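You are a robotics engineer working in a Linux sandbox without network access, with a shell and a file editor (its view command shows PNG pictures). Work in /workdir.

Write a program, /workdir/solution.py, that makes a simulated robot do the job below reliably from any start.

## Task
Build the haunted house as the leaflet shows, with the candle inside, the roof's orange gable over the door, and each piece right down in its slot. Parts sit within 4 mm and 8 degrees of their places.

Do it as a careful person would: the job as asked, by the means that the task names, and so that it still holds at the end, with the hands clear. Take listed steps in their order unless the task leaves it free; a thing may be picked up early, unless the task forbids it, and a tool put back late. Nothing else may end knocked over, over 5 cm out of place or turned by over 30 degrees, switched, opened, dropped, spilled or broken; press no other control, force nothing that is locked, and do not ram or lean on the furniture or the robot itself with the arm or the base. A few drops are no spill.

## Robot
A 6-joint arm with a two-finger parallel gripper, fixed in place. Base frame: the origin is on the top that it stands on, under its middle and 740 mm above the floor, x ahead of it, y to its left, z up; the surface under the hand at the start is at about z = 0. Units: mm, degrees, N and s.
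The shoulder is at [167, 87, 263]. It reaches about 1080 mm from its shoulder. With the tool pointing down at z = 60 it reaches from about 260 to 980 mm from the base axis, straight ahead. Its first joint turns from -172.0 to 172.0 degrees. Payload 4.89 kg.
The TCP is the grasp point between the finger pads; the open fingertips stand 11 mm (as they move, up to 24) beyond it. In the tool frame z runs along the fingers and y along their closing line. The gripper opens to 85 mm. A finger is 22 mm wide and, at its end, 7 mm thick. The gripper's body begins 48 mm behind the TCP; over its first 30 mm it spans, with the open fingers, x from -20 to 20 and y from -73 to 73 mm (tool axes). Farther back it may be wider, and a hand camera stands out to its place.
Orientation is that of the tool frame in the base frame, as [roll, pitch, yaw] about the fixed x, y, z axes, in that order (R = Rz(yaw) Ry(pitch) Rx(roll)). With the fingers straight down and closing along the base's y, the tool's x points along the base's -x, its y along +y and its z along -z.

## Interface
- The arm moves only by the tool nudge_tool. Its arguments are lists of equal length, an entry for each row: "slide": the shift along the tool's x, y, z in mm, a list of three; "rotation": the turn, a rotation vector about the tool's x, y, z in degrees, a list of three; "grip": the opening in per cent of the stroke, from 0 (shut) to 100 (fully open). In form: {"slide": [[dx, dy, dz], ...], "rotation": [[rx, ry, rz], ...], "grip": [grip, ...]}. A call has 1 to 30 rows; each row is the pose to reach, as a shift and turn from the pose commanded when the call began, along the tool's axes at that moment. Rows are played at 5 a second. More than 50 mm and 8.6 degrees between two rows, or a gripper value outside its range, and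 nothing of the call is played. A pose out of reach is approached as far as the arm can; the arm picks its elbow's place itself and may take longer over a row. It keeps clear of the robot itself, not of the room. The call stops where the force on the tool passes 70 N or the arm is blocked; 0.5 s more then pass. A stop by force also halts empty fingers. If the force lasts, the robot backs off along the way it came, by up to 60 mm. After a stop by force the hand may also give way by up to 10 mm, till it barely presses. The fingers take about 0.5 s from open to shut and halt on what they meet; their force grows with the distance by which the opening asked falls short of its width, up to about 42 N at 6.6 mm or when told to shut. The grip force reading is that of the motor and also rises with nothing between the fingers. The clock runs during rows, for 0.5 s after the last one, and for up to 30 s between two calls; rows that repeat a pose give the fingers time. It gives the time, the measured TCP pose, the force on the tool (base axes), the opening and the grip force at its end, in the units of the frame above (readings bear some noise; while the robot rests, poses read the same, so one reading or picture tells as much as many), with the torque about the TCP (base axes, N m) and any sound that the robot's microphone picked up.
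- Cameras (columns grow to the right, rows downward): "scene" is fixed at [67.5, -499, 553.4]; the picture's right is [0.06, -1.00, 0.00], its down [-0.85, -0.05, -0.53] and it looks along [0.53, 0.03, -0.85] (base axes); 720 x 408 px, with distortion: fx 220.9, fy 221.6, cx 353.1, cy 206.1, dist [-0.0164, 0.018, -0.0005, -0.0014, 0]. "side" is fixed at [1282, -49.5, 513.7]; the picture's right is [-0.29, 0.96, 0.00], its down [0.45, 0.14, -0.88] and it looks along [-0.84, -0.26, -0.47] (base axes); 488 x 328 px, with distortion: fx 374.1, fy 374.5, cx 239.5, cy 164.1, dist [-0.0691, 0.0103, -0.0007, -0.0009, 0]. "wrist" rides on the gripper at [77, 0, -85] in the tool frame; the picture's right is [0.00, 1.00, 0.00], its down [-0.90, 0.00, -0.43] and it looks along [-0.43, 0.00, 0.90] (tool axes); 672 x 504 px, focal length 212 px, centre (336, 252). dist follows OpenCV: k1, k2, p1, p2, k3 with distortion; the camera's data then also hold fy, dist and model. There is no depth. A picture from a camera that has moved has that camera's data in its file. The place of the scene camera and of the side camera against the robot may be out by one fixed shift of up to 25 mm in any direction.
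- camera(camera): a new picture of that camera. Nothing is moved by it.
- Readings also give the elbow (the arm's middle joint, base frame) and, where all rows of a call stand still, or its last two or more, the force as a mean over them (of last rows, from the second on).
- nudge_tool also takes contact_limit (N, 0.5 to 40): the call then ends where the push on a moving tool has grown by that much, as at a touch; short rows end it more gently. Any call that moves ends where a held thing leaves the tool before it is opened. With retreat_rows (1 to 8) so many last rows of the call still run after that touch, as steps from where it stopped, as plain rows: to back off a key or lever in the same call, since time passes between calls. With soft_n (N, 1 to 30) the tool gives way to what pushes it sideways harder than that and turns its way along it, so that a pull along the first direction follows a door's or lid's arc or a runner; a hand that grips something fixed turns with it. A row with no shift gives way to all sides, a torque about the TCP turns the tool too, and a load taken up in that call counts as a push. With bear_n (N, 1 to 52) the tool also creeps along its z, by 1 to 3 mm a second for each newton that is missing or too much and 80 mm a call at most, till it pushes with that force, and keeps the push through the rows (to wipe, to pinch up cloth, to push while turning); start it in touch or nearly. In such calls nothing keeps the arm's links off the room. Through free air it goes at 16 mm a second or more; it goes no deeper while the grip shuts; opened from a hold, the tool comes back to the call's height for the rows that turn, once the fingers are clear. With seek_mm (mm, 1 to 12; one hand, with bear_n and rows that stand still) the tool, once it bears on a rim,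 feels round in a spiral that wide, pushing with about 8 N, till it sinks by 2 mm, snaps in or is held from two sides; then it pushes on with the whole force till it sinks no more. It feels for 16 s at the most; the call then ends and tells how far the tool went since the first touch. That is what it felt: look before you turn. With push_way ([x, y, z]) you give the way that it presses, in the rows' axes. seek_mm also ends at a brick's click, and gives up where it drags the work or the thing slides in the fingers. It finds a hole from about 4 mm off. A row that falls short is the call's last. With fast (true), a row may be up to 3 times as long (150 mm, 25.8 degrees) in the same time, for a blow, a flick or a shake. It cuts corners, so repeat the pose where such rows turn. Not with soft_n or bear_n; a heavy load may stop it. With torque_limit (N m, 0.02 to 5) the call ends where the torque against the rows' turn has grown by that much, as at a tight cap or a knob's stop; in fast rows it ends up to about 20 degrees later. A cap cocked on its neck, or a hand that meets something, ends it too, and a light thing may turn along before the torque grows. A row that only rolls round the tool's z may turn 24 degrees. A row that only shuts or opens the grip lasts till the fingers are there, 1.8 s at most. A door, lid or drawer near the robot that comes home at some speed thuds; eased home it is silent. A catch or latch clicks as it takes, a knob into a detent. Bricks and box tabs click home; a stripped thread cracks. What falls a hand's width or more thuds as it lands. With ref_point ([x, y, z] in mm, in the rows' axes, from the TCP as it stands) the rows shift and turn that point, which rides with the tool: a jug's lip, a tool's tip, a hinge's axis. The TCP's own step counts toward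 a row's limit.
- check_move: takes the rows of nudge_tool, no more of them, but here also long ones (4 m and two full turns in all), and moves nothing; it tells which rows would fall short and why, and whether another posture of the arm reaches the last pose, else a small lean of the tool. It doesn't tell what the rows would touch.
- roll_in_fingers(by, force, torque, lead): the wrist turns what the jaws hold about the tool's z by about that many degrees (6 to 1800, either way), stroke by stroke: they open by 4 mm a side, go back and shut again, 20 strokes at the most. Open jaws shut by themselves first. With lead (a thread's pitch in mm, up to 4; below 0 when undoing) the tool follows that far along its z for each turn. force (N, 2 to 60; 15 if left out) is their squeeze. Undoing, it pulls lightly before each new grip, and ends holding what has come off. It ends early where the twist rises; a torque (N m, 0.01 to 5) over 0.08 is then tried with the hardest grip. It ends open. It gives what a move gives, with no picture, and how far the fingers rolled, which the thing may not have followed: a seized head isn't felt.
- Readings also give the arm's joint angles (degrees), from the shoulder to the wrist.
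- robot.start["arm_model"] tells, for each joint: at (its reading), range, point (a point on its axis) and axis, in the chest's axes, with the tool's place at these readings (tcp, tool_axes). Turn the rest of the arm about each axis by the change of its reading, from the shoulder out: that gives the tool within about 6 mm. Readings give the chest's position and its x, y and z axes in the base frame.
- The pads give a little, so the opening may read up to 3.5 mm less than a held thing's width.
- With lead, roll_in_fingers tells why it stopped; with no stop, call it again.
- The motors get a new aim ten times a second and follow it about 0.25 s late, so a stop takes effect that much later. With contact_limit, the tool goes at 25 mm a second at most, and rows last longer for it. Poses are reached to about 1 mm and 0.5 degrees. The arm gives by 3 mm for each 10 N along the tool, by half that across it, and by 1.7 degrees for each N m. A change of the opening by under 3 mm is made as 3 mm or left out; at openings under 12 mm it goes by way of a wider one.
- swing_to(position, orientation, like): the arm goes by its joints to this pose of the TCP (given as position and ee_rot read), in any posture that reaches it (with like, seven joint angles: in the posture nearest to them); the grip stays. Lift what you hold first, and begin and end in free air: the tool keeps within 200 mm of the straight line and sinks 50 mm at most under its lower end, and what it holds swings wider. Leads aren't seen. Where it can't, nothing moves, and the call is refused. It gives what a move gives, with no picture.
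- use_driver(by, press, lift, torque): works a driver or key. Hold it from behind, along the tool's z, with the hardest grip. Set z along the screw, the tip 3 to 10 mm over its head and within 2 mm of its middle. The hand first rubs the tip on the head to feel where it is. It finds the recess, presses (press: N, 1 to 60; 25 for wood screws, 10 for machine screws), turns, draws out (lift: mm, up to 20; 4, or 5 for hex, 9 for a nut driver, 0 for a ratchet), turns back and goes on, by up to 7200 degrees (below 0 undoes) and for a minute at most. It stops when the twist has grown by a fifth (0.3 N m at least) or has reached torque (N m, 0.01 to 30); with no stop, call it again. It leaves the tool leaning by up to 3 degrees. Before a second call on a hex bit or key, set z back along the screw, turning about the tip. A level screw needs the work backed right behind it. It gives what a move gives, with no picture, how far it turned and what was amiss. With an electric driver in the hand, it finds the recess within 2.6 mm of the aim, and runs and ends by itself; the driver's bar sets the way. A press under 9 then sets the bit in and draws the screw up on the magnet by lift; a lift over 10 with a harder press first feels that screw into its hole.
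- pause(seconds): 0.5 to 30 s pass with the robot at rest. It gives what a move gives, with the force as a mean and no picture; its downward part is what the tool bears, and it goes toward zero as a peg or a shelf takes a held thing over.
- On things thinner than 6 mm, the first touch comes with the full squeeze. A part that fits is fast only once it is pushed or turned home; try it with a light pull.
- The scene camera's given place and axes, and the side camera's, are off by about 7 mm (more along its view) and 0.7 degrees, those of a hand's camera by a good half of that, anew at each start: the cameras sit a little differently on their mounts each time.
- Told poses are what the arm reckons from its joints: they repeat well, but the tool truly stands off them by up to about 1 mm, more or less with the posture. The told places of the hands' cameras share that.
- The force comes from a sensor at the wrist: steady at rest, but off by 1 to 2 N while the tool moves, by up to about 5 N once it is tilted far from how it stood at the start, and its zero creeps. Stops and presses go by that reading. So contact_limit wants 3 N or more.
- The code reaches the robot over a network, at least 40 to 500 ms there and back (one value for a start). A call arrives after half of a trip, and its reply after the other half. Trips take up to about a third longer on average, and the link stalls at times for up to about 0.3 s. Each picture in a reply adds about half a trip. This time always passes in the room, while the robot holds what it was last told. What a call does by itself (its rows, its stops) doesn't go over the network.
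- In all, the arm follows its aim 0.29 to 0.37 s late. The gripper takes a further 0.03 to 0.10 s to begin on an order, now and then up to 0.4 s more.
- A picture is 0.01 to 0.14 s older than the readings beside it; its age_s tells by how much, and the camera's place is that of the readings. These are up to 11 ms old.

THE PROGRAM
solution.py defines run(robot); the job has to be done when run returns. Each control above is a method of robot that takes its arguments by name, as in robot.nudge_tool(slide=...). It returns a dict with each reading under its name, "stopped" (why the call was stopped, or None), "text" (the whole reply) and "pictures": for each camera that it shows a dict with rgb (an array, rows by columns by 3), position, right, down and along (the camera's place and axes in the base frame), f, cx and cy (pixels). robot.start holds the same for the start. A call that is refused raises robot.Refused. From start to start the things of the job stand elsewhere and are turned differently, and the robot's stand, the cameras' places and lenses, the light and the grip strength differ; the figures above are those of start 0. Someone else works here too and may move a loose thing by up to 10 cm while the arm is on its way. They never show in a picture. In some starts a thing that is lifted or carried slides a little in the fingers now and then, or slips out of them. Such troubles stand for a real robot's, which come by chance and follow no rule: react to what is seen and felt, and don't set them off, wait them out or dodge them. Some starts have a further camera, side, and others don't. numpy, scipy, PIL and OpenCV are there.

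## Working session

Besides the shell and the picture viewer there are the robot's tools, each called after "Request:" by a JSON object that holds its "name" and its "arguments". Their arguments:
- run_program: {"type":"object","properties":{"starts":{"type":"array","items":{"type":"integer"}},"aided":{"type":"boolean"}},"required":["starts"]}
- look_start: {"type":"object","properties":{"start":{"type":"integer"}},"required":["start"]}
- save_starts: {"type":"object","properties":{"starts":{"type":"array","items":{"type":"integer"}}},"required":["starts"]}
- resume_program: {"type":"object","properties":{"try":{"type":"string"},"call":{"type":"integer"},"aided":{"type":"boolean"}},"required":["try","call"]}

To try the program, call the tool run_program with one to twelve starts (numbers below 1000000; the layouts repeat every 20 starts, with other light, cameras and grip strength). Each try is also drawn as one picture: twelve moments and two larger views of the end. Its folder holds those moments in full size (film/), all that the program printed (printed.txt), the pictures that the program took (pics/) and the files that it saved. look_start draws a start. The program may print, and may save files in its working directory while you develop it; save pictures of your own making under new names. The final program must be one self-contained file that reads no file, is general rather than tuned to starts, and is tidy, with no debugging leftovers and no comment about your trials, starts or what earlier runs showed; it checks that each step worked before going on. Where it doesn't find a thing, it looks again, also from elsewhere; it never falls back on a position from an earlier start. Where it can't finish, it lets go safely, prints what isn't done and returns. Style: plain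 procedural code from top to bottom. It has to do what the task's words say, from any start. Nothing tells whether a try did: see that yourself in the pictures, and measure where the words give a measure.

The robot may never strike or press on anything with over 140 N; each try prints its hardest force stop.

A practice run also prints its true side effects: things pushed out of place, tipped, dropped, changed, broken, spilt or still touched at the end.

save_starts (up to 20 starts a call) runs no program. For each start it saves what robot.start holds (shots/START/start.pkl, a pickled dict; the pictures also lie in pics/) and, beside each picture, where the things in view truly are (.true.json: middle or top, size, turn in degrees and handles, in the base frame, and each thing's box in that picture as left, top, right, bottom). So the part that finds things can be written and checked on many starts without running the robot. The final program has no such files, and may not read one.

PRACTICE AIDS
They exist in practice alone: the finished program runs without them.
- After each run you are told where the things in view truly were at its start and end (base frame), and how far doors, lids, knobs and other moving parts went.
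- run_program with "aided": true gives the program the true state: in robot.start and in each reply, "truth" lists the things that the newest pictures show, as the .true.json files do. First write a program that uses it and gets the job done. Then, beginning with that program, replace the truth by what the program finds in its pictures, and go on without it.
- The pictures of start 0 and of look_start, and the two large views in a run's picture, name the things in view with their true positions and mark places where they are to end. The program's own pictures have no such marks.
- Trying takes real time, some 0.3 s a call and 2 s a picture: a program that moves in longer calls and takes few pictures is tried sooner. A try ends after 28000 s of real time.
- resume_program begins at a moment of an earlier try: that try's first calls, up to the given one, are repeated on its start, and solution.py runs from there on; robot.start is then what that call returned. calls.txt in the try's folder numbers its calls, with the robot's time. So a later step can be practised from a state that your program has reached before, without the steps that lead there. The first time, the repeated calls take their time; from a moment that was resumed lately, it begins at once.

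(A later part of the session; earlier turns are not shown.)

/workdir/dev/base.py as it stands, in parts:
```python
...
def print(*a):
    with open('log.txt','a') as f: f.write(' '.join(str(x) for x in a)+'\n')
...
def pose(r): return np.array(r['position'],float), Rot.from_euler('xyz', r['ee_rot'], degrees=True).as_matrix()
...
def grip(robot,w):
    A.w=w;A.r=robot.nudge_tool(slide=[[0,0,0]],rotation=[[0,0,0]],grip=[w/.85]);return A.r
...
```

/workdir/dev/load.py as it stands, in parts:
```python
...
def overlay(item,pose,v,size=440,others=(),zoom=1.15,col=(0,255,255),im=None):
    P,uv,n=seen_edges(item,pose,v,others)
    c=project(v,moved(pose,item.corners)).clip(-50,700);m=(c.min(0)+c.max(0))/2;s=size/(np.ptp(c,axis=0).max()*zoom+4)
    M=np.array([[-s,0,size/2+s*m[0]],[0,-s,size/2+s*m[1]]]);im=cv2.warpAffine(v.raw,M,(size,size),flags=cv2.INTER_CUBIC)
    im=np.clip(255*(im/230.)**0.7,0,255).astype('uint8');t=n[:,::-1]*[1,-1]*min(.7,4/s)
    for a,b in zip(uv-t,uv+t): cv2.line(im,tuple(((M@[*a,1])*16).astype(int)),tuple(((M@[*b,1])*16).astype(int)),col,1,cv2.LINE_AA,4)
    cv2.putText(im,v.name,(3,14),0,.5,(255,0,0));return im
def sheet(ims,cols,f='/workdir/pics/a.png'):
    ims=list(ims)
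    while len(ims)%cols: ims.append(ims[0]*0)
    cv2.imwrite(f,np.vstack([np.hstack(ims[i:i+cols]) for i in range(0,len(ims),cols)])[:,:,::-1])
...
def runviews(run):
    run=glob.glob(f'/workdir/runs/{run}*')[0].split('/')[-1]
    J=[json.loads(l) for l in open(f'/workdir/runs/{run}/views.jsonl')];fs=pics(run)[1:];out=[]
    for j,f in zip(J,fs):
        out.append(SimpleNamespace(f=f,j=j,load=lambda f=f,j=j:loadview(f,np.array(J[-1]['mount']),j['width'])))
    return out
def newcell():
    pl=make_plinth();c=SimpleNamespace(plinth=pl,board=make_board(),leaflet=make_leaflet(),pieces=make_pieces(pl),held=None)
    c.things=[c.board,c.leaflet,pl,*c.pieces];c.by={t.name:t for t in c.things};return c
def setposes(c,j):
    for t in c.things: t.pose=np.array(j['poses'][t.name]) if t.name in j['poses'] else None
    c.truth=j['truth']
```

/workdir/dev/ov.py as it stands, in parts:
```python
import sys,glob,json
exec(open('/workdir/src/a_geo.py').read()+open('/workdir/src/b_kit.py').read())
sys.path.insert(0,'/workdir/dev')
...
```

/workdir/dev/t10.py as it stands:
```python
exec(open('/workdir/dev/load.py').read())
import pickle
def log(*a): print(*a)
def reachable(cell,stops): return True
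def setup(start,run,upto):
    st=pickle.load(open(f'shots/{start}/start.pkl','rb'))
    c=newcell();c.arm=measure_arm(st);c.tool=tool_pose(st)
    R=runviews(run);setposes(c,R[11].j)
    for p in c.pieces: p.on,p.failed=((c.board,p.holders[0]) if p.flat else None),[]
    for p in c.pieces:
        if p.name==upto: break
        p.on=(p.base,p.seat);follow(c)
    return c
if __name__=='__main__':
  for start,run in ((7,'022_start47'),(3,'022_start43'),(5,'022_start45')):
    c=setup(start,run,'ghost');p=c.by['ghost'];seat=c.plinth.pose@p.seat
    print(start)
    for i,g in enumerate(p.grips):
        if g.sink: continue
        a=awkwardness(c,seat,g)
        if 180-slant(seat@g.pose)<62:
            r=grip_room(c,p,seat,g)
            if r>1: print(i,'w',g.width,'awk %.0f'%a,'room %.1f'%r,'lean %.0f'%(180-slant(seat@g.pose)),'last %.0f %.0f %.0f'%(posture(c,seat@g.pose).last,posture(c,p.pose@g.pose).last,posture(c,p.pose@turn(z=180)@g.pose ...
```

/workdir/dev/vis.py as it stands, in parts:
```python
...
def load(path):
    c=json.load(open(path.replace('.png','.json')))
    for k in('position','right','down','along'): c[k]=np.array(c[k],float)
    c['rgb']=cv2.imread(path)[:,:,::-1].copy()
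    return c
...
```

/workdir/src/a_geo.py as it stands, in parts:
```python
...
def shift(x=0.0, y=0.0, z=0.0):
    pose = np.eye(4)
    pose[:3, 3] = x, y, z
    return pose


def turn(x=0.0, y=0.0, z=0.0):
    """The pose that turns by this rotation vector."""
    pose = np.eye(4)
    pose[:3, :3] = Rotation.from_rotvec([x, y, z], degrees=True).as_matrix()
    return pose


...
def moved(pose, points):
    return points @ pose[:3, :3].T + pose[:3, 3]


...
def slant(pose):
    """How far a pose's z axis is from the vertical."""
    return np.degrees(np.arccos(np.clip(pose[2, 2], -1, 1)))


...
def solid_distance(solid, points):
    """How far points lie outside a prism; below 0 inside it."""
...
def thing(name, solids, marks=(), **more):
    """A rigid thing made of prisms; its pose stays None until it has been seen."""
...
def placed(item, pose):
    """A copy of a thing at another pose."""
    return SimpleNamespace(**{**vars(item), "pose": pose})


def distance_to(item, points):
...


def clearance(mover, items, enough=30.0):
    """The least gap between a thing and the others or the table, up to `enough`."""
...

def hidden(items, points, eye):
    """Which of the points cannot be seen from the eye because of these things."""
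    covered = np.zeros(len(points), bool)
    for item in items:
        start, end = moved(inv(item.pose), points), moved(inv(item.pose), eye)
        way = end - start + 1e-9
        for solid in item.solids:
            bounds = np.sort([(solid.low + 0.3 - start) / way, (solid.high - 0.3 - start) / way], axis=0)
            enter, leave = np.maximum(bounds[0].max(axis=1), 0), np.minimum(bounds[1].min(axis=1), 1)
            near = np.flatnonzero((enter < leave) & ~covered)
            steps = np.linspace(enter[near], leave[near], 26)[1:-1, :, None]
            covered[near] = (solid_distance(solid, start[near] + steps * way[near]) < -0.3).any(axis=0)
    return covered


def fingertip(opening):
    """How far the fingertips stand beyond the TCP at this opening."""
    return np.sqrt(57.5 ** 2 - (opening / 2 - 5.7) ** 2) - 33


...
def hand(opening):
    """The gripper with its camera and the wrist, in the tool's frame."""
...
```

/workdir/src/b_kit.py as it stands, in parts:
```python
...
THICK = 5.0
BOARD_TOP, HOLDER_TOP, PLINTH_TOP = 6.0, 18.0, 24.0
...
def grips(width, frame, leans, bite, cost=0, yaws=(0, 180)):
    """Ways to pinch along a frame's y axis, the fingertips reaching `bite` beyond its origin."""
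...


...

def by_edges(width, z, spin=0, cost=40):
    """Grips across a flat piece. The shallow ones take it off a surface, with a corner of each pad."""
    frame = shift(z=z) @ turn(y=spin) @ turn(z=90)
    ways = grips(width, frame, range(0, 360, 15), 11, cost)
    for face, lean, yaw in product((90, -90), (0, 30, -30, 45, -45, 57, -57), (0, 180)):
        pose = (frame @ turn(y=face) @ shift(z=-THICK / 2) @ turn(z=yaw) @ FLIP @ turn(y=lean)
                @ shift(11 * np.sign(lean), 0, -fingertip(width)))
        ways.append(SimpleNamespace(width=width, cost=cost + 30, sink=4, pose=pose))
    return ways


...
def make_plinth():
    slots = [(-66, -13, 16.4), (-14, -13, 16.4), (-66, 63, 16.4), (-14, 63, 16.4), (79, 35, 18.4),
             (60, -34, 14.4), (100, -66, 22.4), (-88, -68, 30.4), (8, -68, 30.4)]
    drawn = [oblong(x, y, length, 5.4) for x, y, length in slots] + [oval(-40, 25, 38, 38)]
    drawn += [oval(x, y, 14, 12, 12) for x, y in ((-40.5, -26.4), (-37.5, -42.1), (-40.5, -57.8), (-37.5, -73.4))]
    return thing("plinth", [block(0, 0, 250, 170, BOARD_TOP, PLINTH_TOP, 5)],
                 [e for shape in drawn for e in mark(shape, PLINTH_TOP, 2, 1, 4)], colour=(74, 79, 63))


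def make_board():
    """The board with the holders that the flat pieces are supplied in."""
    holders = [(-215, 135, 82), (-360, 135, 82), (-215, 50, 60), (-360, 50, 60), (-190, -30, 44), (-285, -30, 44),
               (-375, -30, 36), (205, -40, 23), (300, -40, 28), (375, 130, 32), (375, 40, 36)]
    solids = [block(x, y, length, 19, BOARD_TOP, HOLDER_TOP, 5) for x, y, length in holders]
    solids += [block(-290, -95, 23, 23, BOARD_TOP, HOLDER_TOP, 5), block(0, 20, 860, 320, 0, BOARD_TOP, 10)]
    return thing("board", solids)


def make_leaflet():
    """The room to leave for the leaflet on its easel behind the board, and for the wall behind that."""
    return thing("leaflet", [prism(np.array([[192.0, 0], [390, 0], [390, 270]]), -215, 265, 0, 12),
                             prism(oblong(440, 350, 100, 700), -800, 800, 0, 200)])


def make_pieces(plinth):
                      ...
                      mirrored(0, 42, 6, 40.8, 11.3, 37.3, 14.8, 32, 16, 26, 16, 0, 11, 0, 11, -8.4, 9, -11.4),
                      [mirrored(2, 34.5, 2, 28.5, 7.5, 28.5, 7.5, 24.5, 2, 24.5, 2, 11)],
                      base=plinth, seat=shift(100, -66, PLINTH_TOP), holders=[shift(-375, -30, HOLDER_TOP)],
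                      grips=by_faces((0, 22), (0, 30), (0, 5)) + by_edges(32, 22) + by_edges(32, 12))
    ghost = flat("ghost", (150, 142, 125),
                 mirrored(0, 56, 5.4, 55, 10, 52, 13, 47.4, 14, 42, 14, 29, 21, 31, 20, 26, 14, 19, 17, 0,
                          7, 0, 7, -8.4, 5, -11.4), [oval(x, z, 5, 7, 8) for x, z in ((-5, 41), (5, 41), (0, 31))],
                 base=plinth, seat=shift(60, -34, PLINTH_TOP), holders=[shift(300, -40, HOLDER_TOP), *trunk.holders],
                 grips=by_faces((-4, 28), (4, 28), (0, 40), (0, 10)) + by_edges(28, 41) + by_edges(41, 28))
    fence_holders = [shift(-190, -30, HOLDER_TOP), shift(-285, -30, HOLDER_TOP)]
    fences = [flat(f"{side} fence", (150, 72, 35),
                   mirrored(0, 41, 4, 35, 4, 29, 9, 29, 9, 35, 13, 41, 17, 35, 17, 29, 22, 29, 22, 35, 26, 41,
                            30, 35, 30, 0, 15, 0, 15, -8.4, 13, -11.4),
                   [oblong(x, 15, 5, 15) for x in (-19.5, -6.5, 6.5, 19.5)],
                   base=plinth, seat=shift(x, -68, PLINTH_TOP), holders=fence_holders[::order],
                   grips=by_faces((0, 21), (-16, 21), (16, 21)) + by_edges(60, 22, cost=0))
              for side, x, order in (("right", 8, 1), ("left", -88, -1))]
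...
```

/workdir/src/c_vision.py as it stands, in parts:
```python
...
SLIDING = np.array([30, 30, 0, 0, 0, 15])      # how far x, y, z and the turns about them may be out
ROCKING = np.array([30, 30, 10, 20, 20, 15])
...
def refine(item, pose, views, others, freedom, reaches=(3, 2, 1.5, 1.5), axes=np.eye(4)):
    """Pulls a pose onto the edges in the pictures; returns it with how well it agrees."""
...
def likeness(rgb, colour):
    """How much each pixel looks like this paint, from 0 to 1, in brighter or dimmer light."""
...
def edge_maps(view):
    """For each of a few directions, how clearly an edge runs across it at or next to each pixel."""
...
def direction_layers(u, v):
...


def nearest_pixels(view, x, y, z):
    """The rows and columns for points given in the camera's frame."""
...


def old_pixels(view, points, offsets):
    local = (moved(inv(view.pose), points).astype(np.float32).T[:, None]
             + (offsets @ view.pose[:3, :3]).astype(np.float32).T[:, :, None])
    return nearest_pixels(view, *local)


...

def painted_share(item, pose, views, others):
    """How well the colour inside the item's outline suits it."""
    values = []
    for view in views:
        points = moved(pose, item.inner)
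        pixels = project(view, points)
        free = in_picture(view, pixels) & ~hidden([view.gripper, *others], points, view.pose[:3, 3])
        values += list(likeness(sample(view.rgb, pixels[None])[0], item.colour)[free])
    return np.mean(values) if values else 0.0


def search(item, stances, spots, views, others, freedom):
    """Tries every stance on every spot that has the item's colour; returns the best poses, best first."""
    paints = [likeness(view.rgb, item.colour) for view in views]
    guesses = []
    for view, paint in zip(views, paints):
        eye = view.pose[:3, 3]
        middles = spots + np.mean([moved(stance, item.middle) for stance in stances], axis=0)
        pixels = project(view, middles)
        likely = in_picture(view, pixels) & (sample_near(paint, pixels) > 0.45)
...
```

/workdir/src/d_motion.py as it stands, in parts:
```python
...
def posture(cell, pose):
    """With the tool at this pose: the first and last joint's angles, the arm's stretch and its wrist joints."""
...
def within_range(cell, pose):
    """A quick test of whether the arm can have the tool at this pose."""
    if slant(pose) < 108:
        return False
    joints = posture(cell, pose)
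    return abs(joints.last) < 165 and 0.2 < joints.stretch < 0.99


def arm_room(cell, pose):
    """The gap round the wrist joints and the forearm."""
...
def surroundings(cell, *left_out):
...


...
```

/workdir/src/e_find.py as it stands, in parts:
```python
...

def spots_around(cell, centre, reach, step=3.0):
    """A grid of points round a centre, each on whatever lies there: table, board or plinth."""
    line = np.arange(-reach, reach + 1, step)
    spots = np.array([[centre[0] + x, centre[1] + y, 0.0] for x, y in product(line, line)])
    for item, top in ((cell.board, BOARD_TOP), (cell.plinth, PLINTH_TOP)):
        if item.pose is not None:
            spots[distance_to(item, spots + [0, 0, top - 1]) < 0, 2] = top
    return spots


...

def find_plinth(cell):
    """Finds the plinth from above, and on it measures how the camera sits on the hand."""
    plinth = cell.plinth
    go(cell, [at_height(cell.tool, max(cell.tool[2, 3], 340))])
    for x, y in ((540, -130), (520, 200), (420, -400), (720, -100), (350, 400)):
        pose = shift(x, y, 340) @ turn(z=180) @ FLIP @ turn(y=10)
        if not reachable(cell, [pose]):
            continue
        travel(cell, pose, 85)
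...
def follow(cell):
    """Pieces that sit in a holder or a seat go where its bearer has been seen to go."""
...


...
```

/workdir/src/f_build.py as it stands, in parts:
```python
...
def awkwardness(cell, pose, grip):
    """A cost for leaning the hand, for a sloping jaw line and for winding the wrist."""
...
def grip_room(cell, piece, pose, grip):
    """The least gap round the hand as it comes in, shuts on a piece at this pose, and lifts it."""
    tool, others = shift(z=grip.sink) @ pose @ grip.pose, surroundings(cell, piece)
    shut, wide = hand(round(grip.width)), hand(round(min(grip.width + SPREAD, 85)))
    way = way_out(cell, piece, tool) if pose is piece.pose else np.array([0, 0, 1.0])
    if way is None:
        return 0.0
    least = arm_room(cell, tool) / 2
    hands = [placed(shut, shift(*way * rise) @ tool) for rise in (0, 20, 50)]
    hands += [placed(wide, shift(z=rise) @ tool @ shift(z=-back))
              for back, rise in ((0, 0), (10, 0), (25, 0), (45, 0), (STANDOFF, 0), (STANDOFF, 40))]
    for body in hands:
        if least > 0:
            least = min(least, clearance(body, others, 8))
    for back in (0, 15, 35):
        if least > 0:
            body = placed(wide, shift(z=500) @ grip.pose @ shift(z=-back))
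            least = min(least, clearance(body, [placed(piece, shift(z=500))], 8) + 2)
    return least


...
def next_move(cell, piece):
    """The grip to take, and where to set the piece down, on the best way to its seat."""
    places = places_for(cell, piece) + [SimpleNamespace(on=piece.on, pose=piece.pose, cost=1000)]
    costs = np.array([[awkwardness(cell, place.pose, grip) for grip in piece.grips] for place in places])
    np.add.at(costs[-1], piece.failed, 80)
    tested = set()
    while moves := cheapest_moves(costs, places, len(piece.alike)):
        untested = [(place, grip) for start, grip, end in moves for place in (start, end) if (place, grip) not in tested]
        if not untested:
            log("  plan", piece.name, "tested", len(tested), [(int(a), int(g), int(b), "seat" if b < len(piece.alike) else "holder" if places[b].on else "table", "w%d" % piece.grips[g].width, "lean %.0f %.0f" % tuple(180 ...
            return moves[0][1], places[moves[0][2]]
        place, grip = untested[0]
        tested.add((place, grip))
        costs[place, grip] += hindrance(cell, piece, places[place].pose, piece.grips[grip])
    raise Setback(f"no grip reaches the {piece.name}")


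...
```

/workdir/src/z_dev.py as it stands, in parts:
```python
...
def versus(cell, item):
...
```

```bash
cd /workdir && cat > /tmp/a.py <<'E'
__name__='x'
exec(open('dev/t10.py').read())
for start,run in ((7,'022_start47'),(3,'022_start43')):
    c=setup(start,run,'ghost');R=runviews(run);setposes(c,R[-1].j);p=c.by['ghost'];seat=c.plinth.pose@p.seat;g=p.grips[0]
    print(grip_room(c,p,seat,g),grip_room(c,p,p.pose,g),arm_room(c,seat@g.pose),arm_room(c,p.pose@g.pose),posture(c,p.pose@g.pose))
    t=seat@g.pose
    for it in surroundings(c,p):
        print(it.name,[round(float(clearance(placed(hand(18),t@shift(z=-b)),[it],8)),1) for b in (0,10,25,45,75)],end='; ')
    print()
E
python /tmp/a.py; tail -30 runs/022_start43/calls.txt | cut -c1-200 | awk '{print $4}' | uniq -c
```

```text
3.499999999999943 8 51.80581027821047 162.43103727072673 namespace(first=np.float64(-89.99292430782872), last=np.float64(-89.8497330276423), across=array([9.99999992e-01, 1.23494125e-04, 0.00000000e+00]), joints=array([[ 193.78146462, -213.86646419,  298.53103727],
       [ 193.76911766, -113.88632096,  298.53103727],
       [  59.81407868, -113.90286362,  298.53103727]]), stretch=np.float64(0.1460729482963744))
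board [8.0, 8.0, 8.0, 8.0, 8.0]; leaflet [8.0, 8.0, 8.0, 8.0, 8.0]; plinth [8.0, 8.0, 8.0, 8.0, 8.0]; candle [8.0, 8.0, 8.0, 8.0, 8.0]; door wall [8.0, 8.0, 8.0, 8.0, 8.0]; window wall [8.0, 8.0, 8.0, 8.0, 8.0]; right wall [8.0, 8.0, 8.0, 8.0, 8.0]; left wall [8.0, 8.0, 8.0, 8.0, 8.0]; roof [6.0, 6.2, 8.0, 8.0, 8.0]; bat [8.0, 8.0, 8.0, 8.0, 8.0]; chimney [8.0, 8.0, 8.0, 8.0, 8.0]; trunk [8.0, 8.0, 8.0, 8.0, 8.0]; crown [3.5, 3.5, 3.5, 3.5, 8.0]; gravestone [8.0, 8.0, 8.0, 8.0, 8.0]; right fence [8.0, 8.0, 8.0, 8.0, 8.0]; left fence [8.0, 8.0, 8.0, 8.0, 8.0]; 
3.499999999999943 8 51.735910476369796 162.35111159815006 namespace(first=np.float64(-101.39923442152741), last=np.float64(-101.34367237266835), across=array([ 0.98027382, -0.19764424,  0.        ]), joints=array([[ 143.57931455, -263.53988502,  298.4511116 ],
       [ 163.35229167, -165.47008287,  298.4511116 ],
       [  31.99757073, -138.98615169,  298.4511116 ]]), stretch=np.float64(0.17869690275709496))
board [8.0, 8.0, 8.0, 8.0, 8.0]; leaflet [8.0, 8.0, 8.0, 8.0, 8.0]; plinth [8.0, 8.0, 8.0, 8.0, 8.0]; candle [8.0, 8.0, 8.0, 8.0, 8.0]; door wall [8.0, 8.0, 8.0, 8.0, 8.0]; window wall [8.0, 8.0, 8.0, 8.0, 8.0]; right wall [8.0, 8.0, 8.0, 8.0, 8.0]; left wall [8.0, 8.0, 8.0, 8.0, 8.0]; roof [6.0, 6.2, 8.0, 8.0, 8.0]; bat [8.0, 8.0, 8.0, 8.0, 8.0]; chimney [8.0, 8.0, 8.0, 8.0, 8.0]; trunk [8.0, 8.0, 8.0, 8.0, 8.0]; crown [3.5, 3.5, 3.5, 3.5, 8.0]; gravestone [8.0, 8.0, 8.0, 8.0, 8.0]; right fence [8.0, 8.0, 8.0, 8.0, 8.0]; left fence [8.0, 8.0, 8.0, 8.0, 8.0]; 
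     29 check_move
      1 nudge_tool
```

```bash
cd /workdir && cat > /tmp/a.py <<'E'
__name__='x'
exec(open('dev/t10.py').read())
st=pickle.load(open('shots/3/start.pkl','rb'));print(st['arm_model']['range'],st['arm_model']['at'])
for start,run in ((7,'022_start47'),(3,'022_start43'),(5,'022_start45')):
    c=setup(start,run,'ghost');p=c.by['ghost'];g=p.grips[0];print(c.arm.shoulder)
    for T in (p.pose@g.pose,p.pose@turn(z=180)@g.pose):
        j=posture(c,T);print(T[:3,0].round(),T[:3,3].round(),round(j.first),round(j.last),round(j.stretch,3),j.joints.round().tolist())
E
python /tmp/a.py
```

```text
[[-170.0, 170.0], [-95.0, 112.0], [0.0, 0.0], [2.0, 164.0], [-66.0, 273.0], [-170.0, 170.0], [-175.0, 175.0]] [-35.18, -4.79, 0.0, 110.82, 106.11, 90.0, -35.16]
[5.980e+01 1.000e-01 2.632e+02]
[-1.  0.  0.] [ 195. -214.   56.] -90 -90 0.147 [[195.0, -214.0, 299.0], [194.0, -114.0, 299.0], [60.0, -115.0, 299.0]]
[ 1. -0.  0.] [ 187. -214.   56.] -92 88 0.141 [[187.0, -214.0, 299.0], [190.0, -114.0, 299.0], [56.0, -110.0, 299.0]]
[ 6.000e+01 -1.000e-01  2.631e+02]
[-1.  0.  0.] [ 144. -264.   56.] -101 -101 0.179 [[144.0, -264.0, 298.0], [163.0, -165.0, 298.0], [32.0, -139.0, 298.0]]
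[ 1. -0.  0.] [ 136. -264.   56.] -103 77 0.176 [[136.0, -264.0, 298.0], [159.0, -166.0, 298.0], [28.0, -135.0, 298.0]]
[ 59.8   0.  263. ]
[-1. -0.  0.] [ 193. -264.   56.] -90 -90 0.204 [[193.0, -264.0, 298.0], [194.0, -163.0, 298.0], [60.0, -163.0, 298.0]]
[1. 0. 0.] [ 185. -264.   56.] -92 88 0.2 [[185.0, -264.0, 298.0], [189.0, -164.0, 298.0], [55.0, -159.0, 298.0]]
```

```bash
cd /workdir && python - <<'E'
p='src/b_kit.py';s=open(p).read()
s=s.replace('def by_edges(width, z, spin=0, cost=40):','def by_edges(width, z, spin=0, cost=40, bite=11):')
s=s.replace('ways = grips(width, frame, range(0, 360, 15), 11, cost)','ways = grips(width, frame, range(0, 360, 15), bite, cost)')
s=s.replace('by_edges(28, 41) + by_edges(41, 28))','by_edges(28, 42, bite=5) + by_edges(41, 28))')
open(p,'w').write(s)
p='src/d_motion.py';s=open(p).read()
s=s.replace('0.2 < joints.stretch','0.155 < joints.stretch')
open(p,'w').write(s)
p='src/f_build.py';s=open(p).read()
s=s.replace('''    np.add.at(costs[-1], piece.failed, 80)
''','''    np.add.at(costs[-1], piece.failed, 80)
''')
s=s.replace('''    if way is None:
        return 0.0
''','''    if way is None or (grip.sink and pose is piece.pose and abs(pose[2, 1]) < 0.7):
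        return 0.0
''')
open(p,'w').write(s)
E
cat > /tmp/a.py <<'E'
__name__='x'
exec(open('dev/t10.py').read())
for start,run in ((7,'022_start47'),(3,'022_start43'),(5,'022_start45'),(2,'018_start22')):
    c=setup(start,run,'gravestone')
    for order in (('gravestone','ghost'),('ghost','gravestone')):
        c=setup(start,run,'gravestone')
        for n in order:
            p=c.by[n];t=time.time();next_move(c,p);p.on=(p.base,p.seat);follow(c)
E
python /tmp/a.py
```

```text
  plan gravestone tested 2 [(20, 0, 0, 'seat', 'w5', 'lean 0 0', 'room 8.0 6.2')]
  plan ghost tested 152 [(22, 2, 5, 'holder', 'w5', 'lean 10 10', 'room 8.0 8.0'), (5, 0, 0, 'seat', 'w5', 'lean 0 0', 'room 8.0 3.5')]
  plan ghost tested 152 [(22, 2, 5, 'holder', 'w5', 'lean 10 10', 'room 8.0 8.0'), (5, 0, 0, 'seat', 'w5', 'lean 0 0', 'room 8.0 3.5')]
  plan gravestone tested 2 [(20, 0, 0, 'seat', 'w5', 'lean 0 0', 'room 8.0 6.2')]
  plan gravestone tested 2 [(20, 0, 0, 'seat', 'w5', 'lean 0 0', 'room 8.0 6.2')]
  plan ghost tested 42 [(22, 0, 0, 'seat', 'w5', 'lean 0 0', 'room 8.0 3.5')]
  plan ghost tested 42 [(22, 0, 0, 'seat', 'w5', 'lean 0 0', 'room 8.0 3.5')]
  plan gravestone tested 2 [(20, 0, 0, 'seat', 'w5', 'lean 0 0', 'room 8.0 6.2')]
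  plan gravestone tested 2 [(20, 0, 0, 'seat', 'w5', 'lean 0 0', 'room 8.0 6.2')]
  plan ghost tested 41 [(22, 0, 0, 'seat', 'w5', 'lean 0 0', 'room 8.0 3.5')]
  plan ghost tested 41 [(22, 0, 0, 'seat', 'w5', 'lean 0 0', 'room 8.0 3.5')]
  plan gravestone tested 2 [(20, 0, 0, 'seat', 'w5', 'lean 0 0', 'room 8.0 6.2')]
  plan gravestone tested 2 [(20, 0, 0, 'seat', 'w5', 'lean 0 0', 'room 8.0 6.2')]
  plan ghost tested 176 [(22, 219, 4, 'holder', 'w28', 'lean 15 15', 'room 8.0 8.0'), (4, 0, 0, 'seat', 'w5', 'lean 0 0', 'room 8.0 3.5')]
  plan ghost tested 176 [(22, 219, 4, 'holder', 'w28', 'lean 15 15', 'room 8.0 8.0'), (4, 0, 0, 'seat', 'w5', 'lean 0 0', 'room 8.0 3.5')]
  plan gravestone tested 2 [(20, 0, 0, 'seat', 'w5', 'lean 0 0', 'room 8.0 6.2')]
```

```bash
cd /workdir && cat > /tmp/a.py <<'E'
__name__='x'
exec(open('dev/t10.py').read())
c=setup(7,'022_start47','ghost');p=c.by['ghost'];seat=c.plinth.pose@p.seat
for i,g in enumerate(p.grips):
    t=seat@g.pose
    if g.sink or g.width!=28 or 180-slant(t)>62: continue
    K=inv(c.plinth.pose)@t
    print(i,K[:3,2].round(2),K[:3,0].round(2),'awk %.0f'%awkwardness(c,seat,g),'room %.1f'%grip_room(c,p,seat,g),[(it.name,round(float(m),1)) for it in surroundings(c,p) if (m:=min(clearance(placed(hand(41),t@shift(z=-b)),[it],8) for b in (0,10,25,45,75)))<6], round(clearance(placed(hand(41),t),[placed(p,seat)],8),1))
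E
python /tmp/a.py
```

```text
216 [ 0. -0. -1.] [0. 1. 0.] awk 41 room -0.5 [('door wall', 1.7), ('right wall', 5.6), ('roof', -2.7), ('bat', -0.5)] 6.5
217 [-0.  0. -1.] [-0. -1.  0.] awk 26 room -0.5 [('door wall', 1.7), ('right wall', 5.6), ('roof', -2.7), ('bat', -0.5)] 6.5
218 [ 0.    0.26 -0.97] [0.   0.97 0.26] awk 58 room -2.0 [('roof', -2.0)] 6.1
219 [-0.   -0.26 -0.97] [-0.   -0.97  0.26] awk 43 room -2.3 [('door wall', -2.3), ('right wall', 2.1), ('roof', -2.0), ('bat', -2.0), ('crown', 1.0)] 6.1
220 [ 0.    0.5  -0.87] [0.   0.87 0.5 ] awk 80 room -1.0 [('roof', -1.0)] 4.5
221 [-0.   -0.5  -0.87] [-0.   -0.87  0.5 ] awk 65 room -13.4 [('door wall', -3.8), ('right wall', -0.5), ('roof', -2.3), ('crown', -11.0)] 4.5
222 [ 0.    0.71 -0.71] [0.   0.71 0.71] awk 109 room 2.5 [('roof', 2.5)] 2.2
223 [-0.   -0.71 -0.71] [-0.   -0.71  0.71] awk 93 room -16.1 [('door wall', -3.5), ('right wall', -3.9), ('roof', -3.2), ('trunk', -4.0), ('crown', -16.0)] 2.2
224 [ 0.    0.87 -0.5 ] [0.   0.5  0.87] awk 144 room 1.8 [('roof', 5.3), ('gravestone', 5.0)] -0.2
225 [-0.   -0.87 -0.5 ] [-0.   -0.5   0.87] awk 127 room -15.9 [('door wall', -0.9), ('window wall', -6.8), ('right wall', -9.7), ('roof', -11.3), ('trunk', -16.4), ('crown', -16.5)] -0.2
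256 [-0.   -0.87 -0.5 ] [ 0.    0.5  -0.87] awk inf room -15.9 [('door wall', -0.9), ('window wall', -6.8), ('right wall', -9.7), ('roof', -11.3), ('trunk', -16.4), ('crown', -16.5)] -0.2
257 [ 0.    0.87 -0.5 ] [-0.   -0.5  -0.87] awk 133 room 1.8 [('roof', 5.3), ('gravestone', 5.0)] -0.2
258 [-0.   -0.71 -0.71] [ 0.    0.71 -0.71] awk 114 room -16.1 [('door wall', -3.5), ('right wall', -3.9), ('roof', -3.2), ('trunk', -4.0), ('crown', -16.0)] 2.2
259 [ 0.    0.71 -0.71] [-0.   -0.71 -0.71] awk 99 room 2.5 [('roof', 2.5)] 2.2
260 [-0.   -0.5  -0.87] [ 0.    0.87 -0.5 ] awk 84 room -13.4 [('door wall', -3.8), ('right wall', -0.5), ('roof', -2.3), ('crown', -11.0)] 4.5
261 [ 0.    0.5  -0.87] [-0.   -0.87 -0.5 ] awk 69 room -1.0 [('roof', -1.0)] 4.5
262 [ 0.   -0.26 -0.97] [ 0.    0.97 -0.26] awk 60 room -2.3 [('door wall', -2.3), ('right wall', 2.1), ('roof', -2.0), ('bat', -2.0), ('crown', 1.0)] 6.1
263 [-0.    0.26 -0.97] [-0.   -0.97 -0.26] awk 45 room -2.0 [('roof', -2.0)] 6.1
```

```bash
cd /workdir && cat > /tmp/a.py <<'E'
__name__='x'
exec(open('dev/t10.py').read())
c=setup(7,'022_start47','ghost');p=c.by['ghost'];seat=c.plinth.pose@p.seat
for z in (28,36,42):
  for x in (-4,-2,0,2,4):
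    print(z,x,[ (l,round(float(grip_room(c,p,seat,g)),1),round(float(posture(c,p.pose@g.pose).stretch),3)) for l in (-8,-6,-4,0,4,6,8,10) for g in grips(THICK,shift(x,0,z),(l,),14,0,(0,)) if grip_room(c,p,seat,g)>2])
E
python /tmp/a.py
```

```text
28 -4 [(0, 3.5, 0.147)]
28 -2 []
28 0 []
28 2 []
28 4 []
36 -4 [(0, 3.5, 0.15)]
36 -2 []
36 0 []
36 2 []
36 4 []
42 -4 [(0, 3.5, 0.153)]
42 -2 []
42 0 []
42 2 []
42 4 []
```

```bash
cd /workdir && cat > /tmp/a.py <<'E'
__name__='x'
exec(open('dev/t10.py').read())
c=setup(7,'022_start47','ghost');p=c.by['ghost'];seat=c.plinth.pose@p.seat
for x,z in ((-4,28),(0,28),(4,28),(-4,42),(0,42)):
  for l in (-8,-4,4,8):
    g=grips(THICK,shift(x,0,z),(l,),14,0,(0,))[0];t=seat@g.pose;K=inv(c.plinth.pose)@t
    print(x,z,l,K[:3,2].round(2),K[:3,0].round(2),round(float(posture(c,p.pose@g.pose).stretch),3),[(it.name,[i for i,s in enumerate(hand(18).solids) if clearance(placed(thing('a',[s]),t),[it],8)<3.5],round(float(m),1)) for it in surroundings(c,p) if (m:=min(clearance(placed(hand(18),t@shift(z=-b)),[it],8) for b in (0,10,25,45,75)))<3.5])
E
python /tmp/a.py
```

```text
-4 28 -8 [-0.14 -0.   -0.99] [ 0.99 -0.   -0.14] 0.124 [('crown', [2, 4], -7.4)]
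-4 28 -4 [-0.07 -0.   -1.  ] [ 1.   -0.   -0.07] 0.135 [('crown', [2, 4], -2.7)]
-4 28 4 [ 0.07 -0.   -1.  ] [1.   0.   0.07] 0.161 [('bat', [], -3.0)]
-4 28 8 [ 0.14 -0.   -0.99] [0.99 0.   0.14] 0.175 [('roof', [2], 1.3), ('bat', [8], -10.5)]
0 28 -8 [-0.14 -0.   -0.99] [ 0.99 -0.   -0.14] 0.121 [('crown', [2, 4], -11.4)]
0 28 -4 [-0.07 -0.   -1.  ] [ 1.   -0.   -0.07] 0.132 [('crown', [2, 4], -5.9)]
0 28 4 [ 0.07 -0.   -1.  ] [1.   0.   0.07] 0.157 [('bat', [], 1.0), ('crown', [2], 2.9)]
0 28 8 [ 0.14 -0.   -0.99] [0.99 0.   0.14] 0.172 [('bat', [], -10.5)]
4 28 -8 [-0.14 -0.   -0.99] [ 0.99 -0.   -0.14] 0.119 [('crown', [2, 4], -15.3)]
4 28 -4 [-0.07 -0.   -1.  ] [ 1.   -0.   -0.07] 0.13 [('crown', [2, 4], -9.9)]
4 28 4 [ 0.07 -0.   -1.  ] [1.   0.   0.07] 0.154 [('crown', [2], -1.1)]
4 28 8 [ 0.14 -0.   -0.99] [0.99 0.   0.14] 0.168 [('bat', [], -6.5), ('crown', [2], 2.1)]
-4 42 -8 [-0.14 -0.   -0.99] [ 0.99 -0.   -0.14] 0.131 [('crown', [2], -5.5)]
-4 42 -4 [-0.07 -0.   -1.  ] [ 1.   -0.   -0.07] 0.141 [('crown', [2], -0.9)]
-4 42 4 [ 0.07 -0.   -1.  ] [1.   0.   0.07] 0.166 [('bat', [5], -2.0)]
-4 42 8 [ 0.14 -0.   -0.99] [0.99 0.   0.14] 0.18 [('bat', [5], -10.5)]
0 42 -8 [-0.14 -0.   -0.99] [ 0.99 -0.   -0.14] 0.128 [('crown', [2], -9.4)]
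0 42 -4 [-0.07 -0.   -1.  ] [ 1.   -0.   -0.07] 0.139 [('crown', [2], -4.9)]
0 42 4 [ 0.07 -0.   -1.  ] [1.   0.   0.07] 0.163 [('bat', [], 2.0), ('crown', [2], 2.0)]
0 42 8 [ 0.14 -0.   -0.99] [0.99 0.   0.14] 0.177 [('bat', [5], -8.5)]
```

```bash
cd /workdir && sed -i 's/by_faces((-4, 28), (4, 28), (0, 40), (0, 10))/by_faces((-4, 40), (4, 40), (0, 28), (0, 10))/' src/b_kit.py && sed -i 's/0.155 < joints.stretch/0.148 < joints.stretch/' src/d_motion.py && cat > /tmp/a.py <<'E'
__name__='x'
exec(open('dev/t10.py').read())
for start,run in ((7,'022_start47'),(3,'022_start43'),(2,'018_start22')):
        c=setup(start,run,'ghost');p=c.by['ghost'];print(posture(c,p.pose@p.grips[0].pose),p.pose[:3,3])
        next_move(c,p)
for s in range(20):
    J=json.load(open(glob.glob(f'shots/{s}/pics/*scene.true.json')[0]));J=J if isinstance(J,list) else J['things']
    print(s,[(t['centre'],t['yaw']) for t in J if t['name']=='house plinth'],end=' ')
E
python /tmp/a.py
```

```text
namespace(first=np.float64(-89.68446130420455), last=np.float64(-89.54127002401812), across=array([0.99998484, 0.00550716, 0.        ]), joints=array([[ 194.93637594, -214.03693851,  310.53103727],
       [ 194.38576916, -114.05831067,  310.53103727],
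       [  60.43276053, -114.79602269,  310.53103727]]), stretch=np.float64(0.1520853705712907)) [ 190.93638844 -214.02694188   18.        ]
  plan ghost tested 17 [(22, 0, 0, 'seat', 'w5', 'lean 0 0', 'room 8.0 3.5')]
namespace(first=np.float64(-101.39923442152741), last=np.float64(-101.34367237266835), across=array([ 0.98027382, -0.19764424,  0.        ]), joints=array([[ 143.57931455, -263.53988502,  310.4511116 ],
       [ 163.35229167, -165.47008287,  310.4511116 ],
       [  31.99757073, -138.98615169,  310.4511116 ]]), stretch=np.float64(0.18280807631825177)) [ 139.57931643 -263.53600606   18.        ]
  plan ghost tested 42 [(22, 0, 0, 'seat', 'w5', 'lean 0 0', 'room 8.0 3.5')]
namespace(first=np.float64(-67.78390408011815), last=np.float64(-112.77792708401337), across=array([0.9257644 , 0.37810087, 0.        ]), joints=array([[ 253.73935557, -119.78673375,  310.45091377],
       [ 215.91279545,  -27.16996065,  310.45091377],
       [  91.8347033 ,  -77.84595869,  310.45091377]]), stretch=np.float64(0.11833567550753755)) [ 250.9106334 -122.6148658   18.       ]
  plan ghost tested 166 [(22, 4, 5, 'holder', 'w5', 'lean 20 20', 'room 8.0 8.0'), (5, 0, 0, 'seat', 'w5', 'lean 0 0', 'room 8.0 3.5')]
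0 [([490.0, -254.0, 15.0], 180.0)] 1 [([490.0, -254.0, 15.0], -180.0)] 2 [([491.0, 61.0, 15.0], -135.0)] 3 [([440.0, -304.0, 15.0], -180.0)] 4 [([440.0, -304.0, 15.0], 180.0)] 5 [([490.0, -304.0, 15.0], 180.0)] 6 [([490.0, -254.0, 15.0], 180.0)] 7 [([490.0, -254.0, 15.0], -180.0)] 8 [([490.0, -254.0, 15.0], -180.0)] 9 [([440.0, -304.0, 15.0], 180.0)] 10 [([490.0, -254.0, 15.0], -180.0)] 11 [([440.0, -304.0, 15.0], -180.0)] 12 [([455.0, 25.0, 15.0], -135.0)] 13 [([490.0, -254.0, 15.0], -180.0)] 14 [([490.0, -254.0, 15.0], 180.0)] 15 [([490.0, -254.0, 15.0], 180.0)] 16 [([490.0, -254.0, 15.0], 180.0)] 17 [([490.0, -254.0, 15.0], -180.0)] 18 [([490.0, -254.0, 15.0], 180.0)] 19 [([490.0, -254.0, 15.0], 180.0)] 
```

```bash
cd /workdir && cp -r src dev/src_v2 && python - <<'E'
p='src/a_geo.py';s=open(p).read()
a=s.index('def hidden(');b=s.index('def fingertip')
s=s[:a]+'''def open_share(items, points, eye):
    """How much of the way from the eye to each point these things leave open, from 0 to 1."""
    share = np.ones(len(points))
    for item in items:
        start, way = moved(inv(item.pose), eye), (points - eye) @ item.pose[:3, :3] + 1e-9
        for solid in item.solids:
            bounds = np.sort([(solid.low + 0.3 - start) / way, (solid.high - 0.3 - start) / way], axis=0)
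            enter, leave = np.maximum(bounds[0].max(axis=1), 0), np.minimum(bounds[1].min(axis=1), share)
            near = np.flatnonzero(enter < leave)
            steps = np.linspace(enter[near], leave[near], 26)[1:-1]
            inside = solid_distance(solid, start + steps[..., None] * way[near]) < -0.3
            share[near] = np.where(inside, steps, share[near]).min(axis=0)
    return share


def hidden(items, points, eye):
    return open_share(items, points, eye) < 1


'''+s[b:]
open(p,'w').write(s)
p='src/c_vision.py';s=open(p).read()
a=s.index('def old_pixels(');b=s.index('def painted_share')
s=s[:a]+s[b:]
a=s.index('def search(')
s=s[:a]+'''def clues_for(item, view, others):
    """Maps of the item's colour in a picture, and of how far the view is open at each pixel."""
    columns, rows = np.meshgrid(*(np.arange(1, size, 3) for size in view.size))
    rays = np.column_stack([(np.dstack([columns, rows]).reshape(-1, 2) - view.centre) / view.focal, np.ones(rows.size)])
    eye, ways = view.pose[:3, 3], rays @ view.pose[:3, :3].T
    to_table = eye[2] / np.maximum(-ways[:, 2], 0.2)
    lookalikes = [other for other in others if other.colour and likeness(np.array(other.colour), item.colour) > 0.15]
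    maps = [to_table * open_share([view.gripper, *others], eye + ways * to_table[:, None], eye),
            hidden(lookalikes, eye + ways * to_table[:, None], eye)]
    depth, taken = (cv2.resize(values.reshape(rows.shape).astype(np.float32), view.size, interpolation=cv2.INTER_NEAREST)
                    for values in maps)
    depth[[0, -1]] = depth[:, [0, -1]] = 0
    paint = likeness(view.rgb, item.colour) * (1 - 0.8 * cv2.dilate(taken, np.ones((3, 3))))
    return SimpleNamespace(view=view, depth=depth, paint=cv2.blur(paint, (3, 3)), edges=None)


def blurred_edges(view, blur):
    kernel = np.ones((2 * blur + 1, 2 * blur + 1))
    return np.array([cv2.blur(cv2.dilate(layer, kernel), kernel.shape) + cv2.blur(layer, kernel.shape)
                     for layer in edge_maps(view)]) / 2


def rough_scores(item, poses, clues):
    """A quick score by edges and colour for the item at each of many poses."""
    edges = item.edges[np.linspace(0, len(item.edges) - 1, 110).astype(int)].astype(np.float32)
    points = np.insert(np.vstack([edges[:, :3], item.inner[:24]]), 3, 1, axis=1).astype(np.float32).T
    count, scores = len(edges), []
    for batch in np.array_split(poses, len(poses) // 500 + 1):
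        outline = colour = 0
        for clue in clues:
            local = (inv(clue.view.pose) @ batch)[:, :3].astype(np.float32)
            x, y, z = (local[:, i] @ points for i in range(3))
            dx, dy, dz = (local[:, i, :3] @ edges[:, 3:6].T for i in range(3))
            eyes = -np.einsum("nij,ni->nj", local[:, :, :3], local[:, :, 3])
            first, second = (eyes @ edges[:, i:i + 3].T > (edges[:, :3] * edges[:, i:i + 3]).sum(axis=1) for i in (6, 9))
            facing = np.where(edges[:, 12] > 0, first ^ second, first | second)
            rows, columns = nearest_pixels(clue.view, x, y, z)
            visible = z < clue.depth[rows, columns] + 4
            layers = direction_layers(dy * z[:, :count] - dz * y[:, :count], dz * x[:, :count] - dx * z[:, :count])
            found = np.where(visible[:, :count], clue.edges[layers, rows[:, :count], columns[:, :count]], 0.08)
            outline += (found * facing).sum(axis=1) / (facing.sum(axis=1) + 1)
            colour += np.where(visible[:, count:], clue.paint[rows[:, count:], columns[:, count:]], 0.15).mean(axis=1)
        scores.append(outline * np.sqrt(colour) / len(clues) ** 1.5)
    return np.concatenate(scores)


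def grounded(piece, attitude):
    """The piece in this attitude, resting on the table with its middle over the origin."""
    x, y, _ = moved(attitude, piece.middle)
    return shift(-x, -y, -moved(attitude, piece.corners)[:, 2].min()) @ attitude


def first_guesses(item, centre, reach, clues, floors, tumbled, random):
    """Poses on spots that have the item's colour: at rest on a level floor or, if it has tumbled, anyhow."""
    spots = random.uniform([-reach, -reach, 0], [reach, reach, 200 if tumbled else 60], (600000, 3)) + [*centre[:2], 0]
    weights, seen = np.exp(-spots[:, 2] / 60), False
    for clue in clues:
        local = moved(inv(clue.view.pose), spots).T
        pixels = tuple(nearest_pixels(clue.view, *local))
        visible = local[2] < clue.depth[pixels]
        weights, seen = weights * np.where(visible, clue.paint[pixels] + 0.02, 0.15) ** 1.5, seen | visible
    spots = random.choice(spots, 120000 if tumbled else 50000, p=weights * seen / (weights * seen).sum())
    poses = np.array([grounded(item, rest) for rest in item.rests])[random.integers(len(item.rests), size=len(spots))]
    poses[:, :3] = Rotation.from_euler("z", random.uniform(0, 7, (len(spots), 1))).as_matrix() @ poses[:, :3]
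    poses[:, 2, 3] += floors(spots)
    anyhow = random.random(len(spots)) < 0.7 * tumbled
    poses[anyhow, :3, :3] = Rotation.from_quat(random.normal(size=(anyhow.sum(), 4))).as_matrix()
    offsets = spots - np.einsum("nij,nj->ni", poses[:, :3, :3], random.choice(item.inner, len(spots)))
    poses[:, :2, 3], poses[anyhow, 2, 3] = offsets[:, :2], offsets[anyhow, 2]
    return poses, anyhow


def search(item, centre, reach, views, others, floors, tumbled):
    """Lets many guesses climb toward a good match; returns the best poses with their fits, best first."""
    random = np.random.default_rng(0)
    clues = [clues_for(item, view, others) for view in views]
    poses, anyhow = first_guesses(item, centre, reach, clues, floors, tumbled, random)
    radius = norm(item.corners - item.middle, axis=1).max()
    for count, stride, blur in ((3000, 6, 3), (1000, 4, 2), (300, 2, 1), (80, 1, 0), (10, 0.7, 0)):
        for clue in clues:
            clue.edges = blurred_edges(clue.view, blur)
        scores = rough_scores(item, poses, clues)
        order = np.argsort(-scores)
        cells = np.round(np.hstack([poses[order, :3, 3], poses[order, :3, 2] * radius, anyhow[order, None] * 99]) / 12)
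        best = order[np.sort(np.unique(cells, axis=0, return_index=True)[1])[:count]]
        poses, scores, anyhow = poses[best], scores[best], anyhow[best]
        for _ in range(25):
            steps = random.normal(size=(len(poses), 6)) * stride * random.uniform(0.2, 1, (len(poses), 1))
            steps[~anyhow, 2:5] = 0
            trials = poses.copy()
            trials[:, :3, :3] = Rotation.from_rotvec(1.5 * steps[:, 3:] / radius).as_matrix() @ poses[:, :3, :3]
            trials[:, :3, 3] += steps[:, :3] + (poses - trials)[:, :3, :3] @ item.middle
            trial_scores = rough_scores(item, trials, clues)
            poses[trial_scores > scores] = trials[trial_scores > scores]
            scores = np.maximum(scores, trial_scores)
    results = [refine(item, pose, views, others, ROCKING if tumbled else SLIDING) for pose in poses]
    results = [(fit * painted_share(item, pose, views, others) ** 0.3, pose) for pose, fit in results
               if clearance(placed(item, pose), others, 5) > -7]
    return sorted(results, key=lambda result: -result[0])
'''
open(p,'w').write(s)
p='src/e_find.py';s=open(p).read()
a=s.index('def spots_around(');b=s.index('def find_plinth')
s=s[:a]+'''def floor_heights(cell, points):
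    """The height of whatever level surface lies under each point: table, board or plinth."""
    heights = np.zeros(len(points))
    for item, top in ((cell.board, BOARD_TOP), (cell.plinth, PLINTH_TOP)):
        heights[distance_to(item, points * [1, 1, 0] + [0, 0, top - 1]) < 0] = top
    return heights


'''+s[b:]
open(p,'w').write(s)
p='src/b_kit.py';s=open(p).read()
s=s.replace('return thing("board", solids)','return thing("board", solids, colour=None)').replace('-800, 800, 0, 200)])','-800, 800, 0, 200)], colour=None)')
s=s.replace('colour=(74, 79, 63))','colour=(74, 79, 63),\n                 rests=[shift(z=BOARD_TOP)])')
open(p,'w').write(s)
E
grep -l "DROPPED\|slipped" runs/*/log.txt; grep -H "DROPPED\|DATA" runs/*/log.txt
cat > dev/t11.py <<'E'
exec(open('/workdir/dev/load.py').read())
def trial(run,name,idx,place,tumbled=True,reach=240,extra={}):
    R=runviews(run);c=newcell();setposes(c,R[idx[0]].j);p=c.by[name];p.pose=None
    for k,v in extra.items(): c.by[k].pose=v
    V=[R[i].load() for i in idx];c.truth=R[idx[-1]].j['truth']+R[idx[0]].j['truth']
    t=time.time();f=search(p,np.array(place),reach,V,surroundings(c),lambda s:floor_heights(c,s),tumbled)
    print(run,name,'%.0fs'%(time.time()-t),[round(float(a),2) for a,_ in f],versus(c,placed(p,f[0][1])) if f else '')
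    return [overlay(p,f[0][1],v,330,surroundings(c),1.5) for v in V] if f else []
if __name__=='__main__':
    ims=[]
    for n,i,pl in (('candle',14,(563,-252)),('door wall',20,(530,-242)),('left wall',44,(826,-303)),('roof',60,(490,-283))):
        ims+=trial('021_start28',n,[i,i+1,i+2],pl)
    sheet(ims,6)
E
python dev/t11.py
```

```text
runs/016_start20/log.txt
runs/017_start25/log.txt
runs/021_start28/log.txt
runs/016_start20/log.txt:DROPPED right wall from K [-139.   40.  233.] now (array([-180.,   86.,   23.]), 159.0, 89)
runs/017_start25/log.txt:DROPPED roof from K [109.  69. 230.] now (array([185.,  89.,  61.]), -178.0, 7)
runs/021_start28/log.txt:DROPPED candle from K [-72.  -3.  90.]
runs/021_start28/log.txt:DATA candle 14 563.0 -252.0 90.0
runs/021_start28/log.txt:DROPPED door wall from K [-40. -13. 185.]
runs/021_start28/log.txt:DATA door wall 20 530.0 -242.0 185.0
runs/021_start28/log.txt:DROPPED window wall from K [-220.  104.  126.]
runs/021_start28/log.txt:DATA window wall 26 711.0 -360.0 126.0
runs/021_start28/log.txt:DROPPED left wall from K [-336.   47.  118.]
runs/021_start28/log.txt:DATA left wall 44 826.0 -303.0 118.0
runs/021_start28/log.txt:DROPPED roof from K [  1.  27. 171.]
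runs/021_start28/log.txt:DATA roof 60 490.0 -283.0 171.0
021_start28 candle 5s [0.69, 0.69, 0.69, 0.68, 0.68, 0.37] err [ 0.2 -1.   0.5] yaw 46.9 tilt 1/0
021_start28 door wall 6s [0.63, 0.63, 0.63, 0.63, 0.63, 0.63, 0.63, 0.63, 0.63, 0.44] err [ 0.8 -1.8  0.7] yaw 179.8 tilt 120/120
021_start28 left wall 6s [0.66, 0.66, 0.66, 0.66, 0.66, 0.66, 0.64, 0.58, 0.5, 0.4] err [ 0.  -0.5  0.9] yaw 179.8 tilt 102/102
021_start28 roof 5s [0.75, 0.69, 0.69, 0.69, 0.63, 0.6, 0.41, 0.32, 0.25, 0.24] err [ 0.1 -1.1 -0.3] yaw -0.1 tilt 0/0
```

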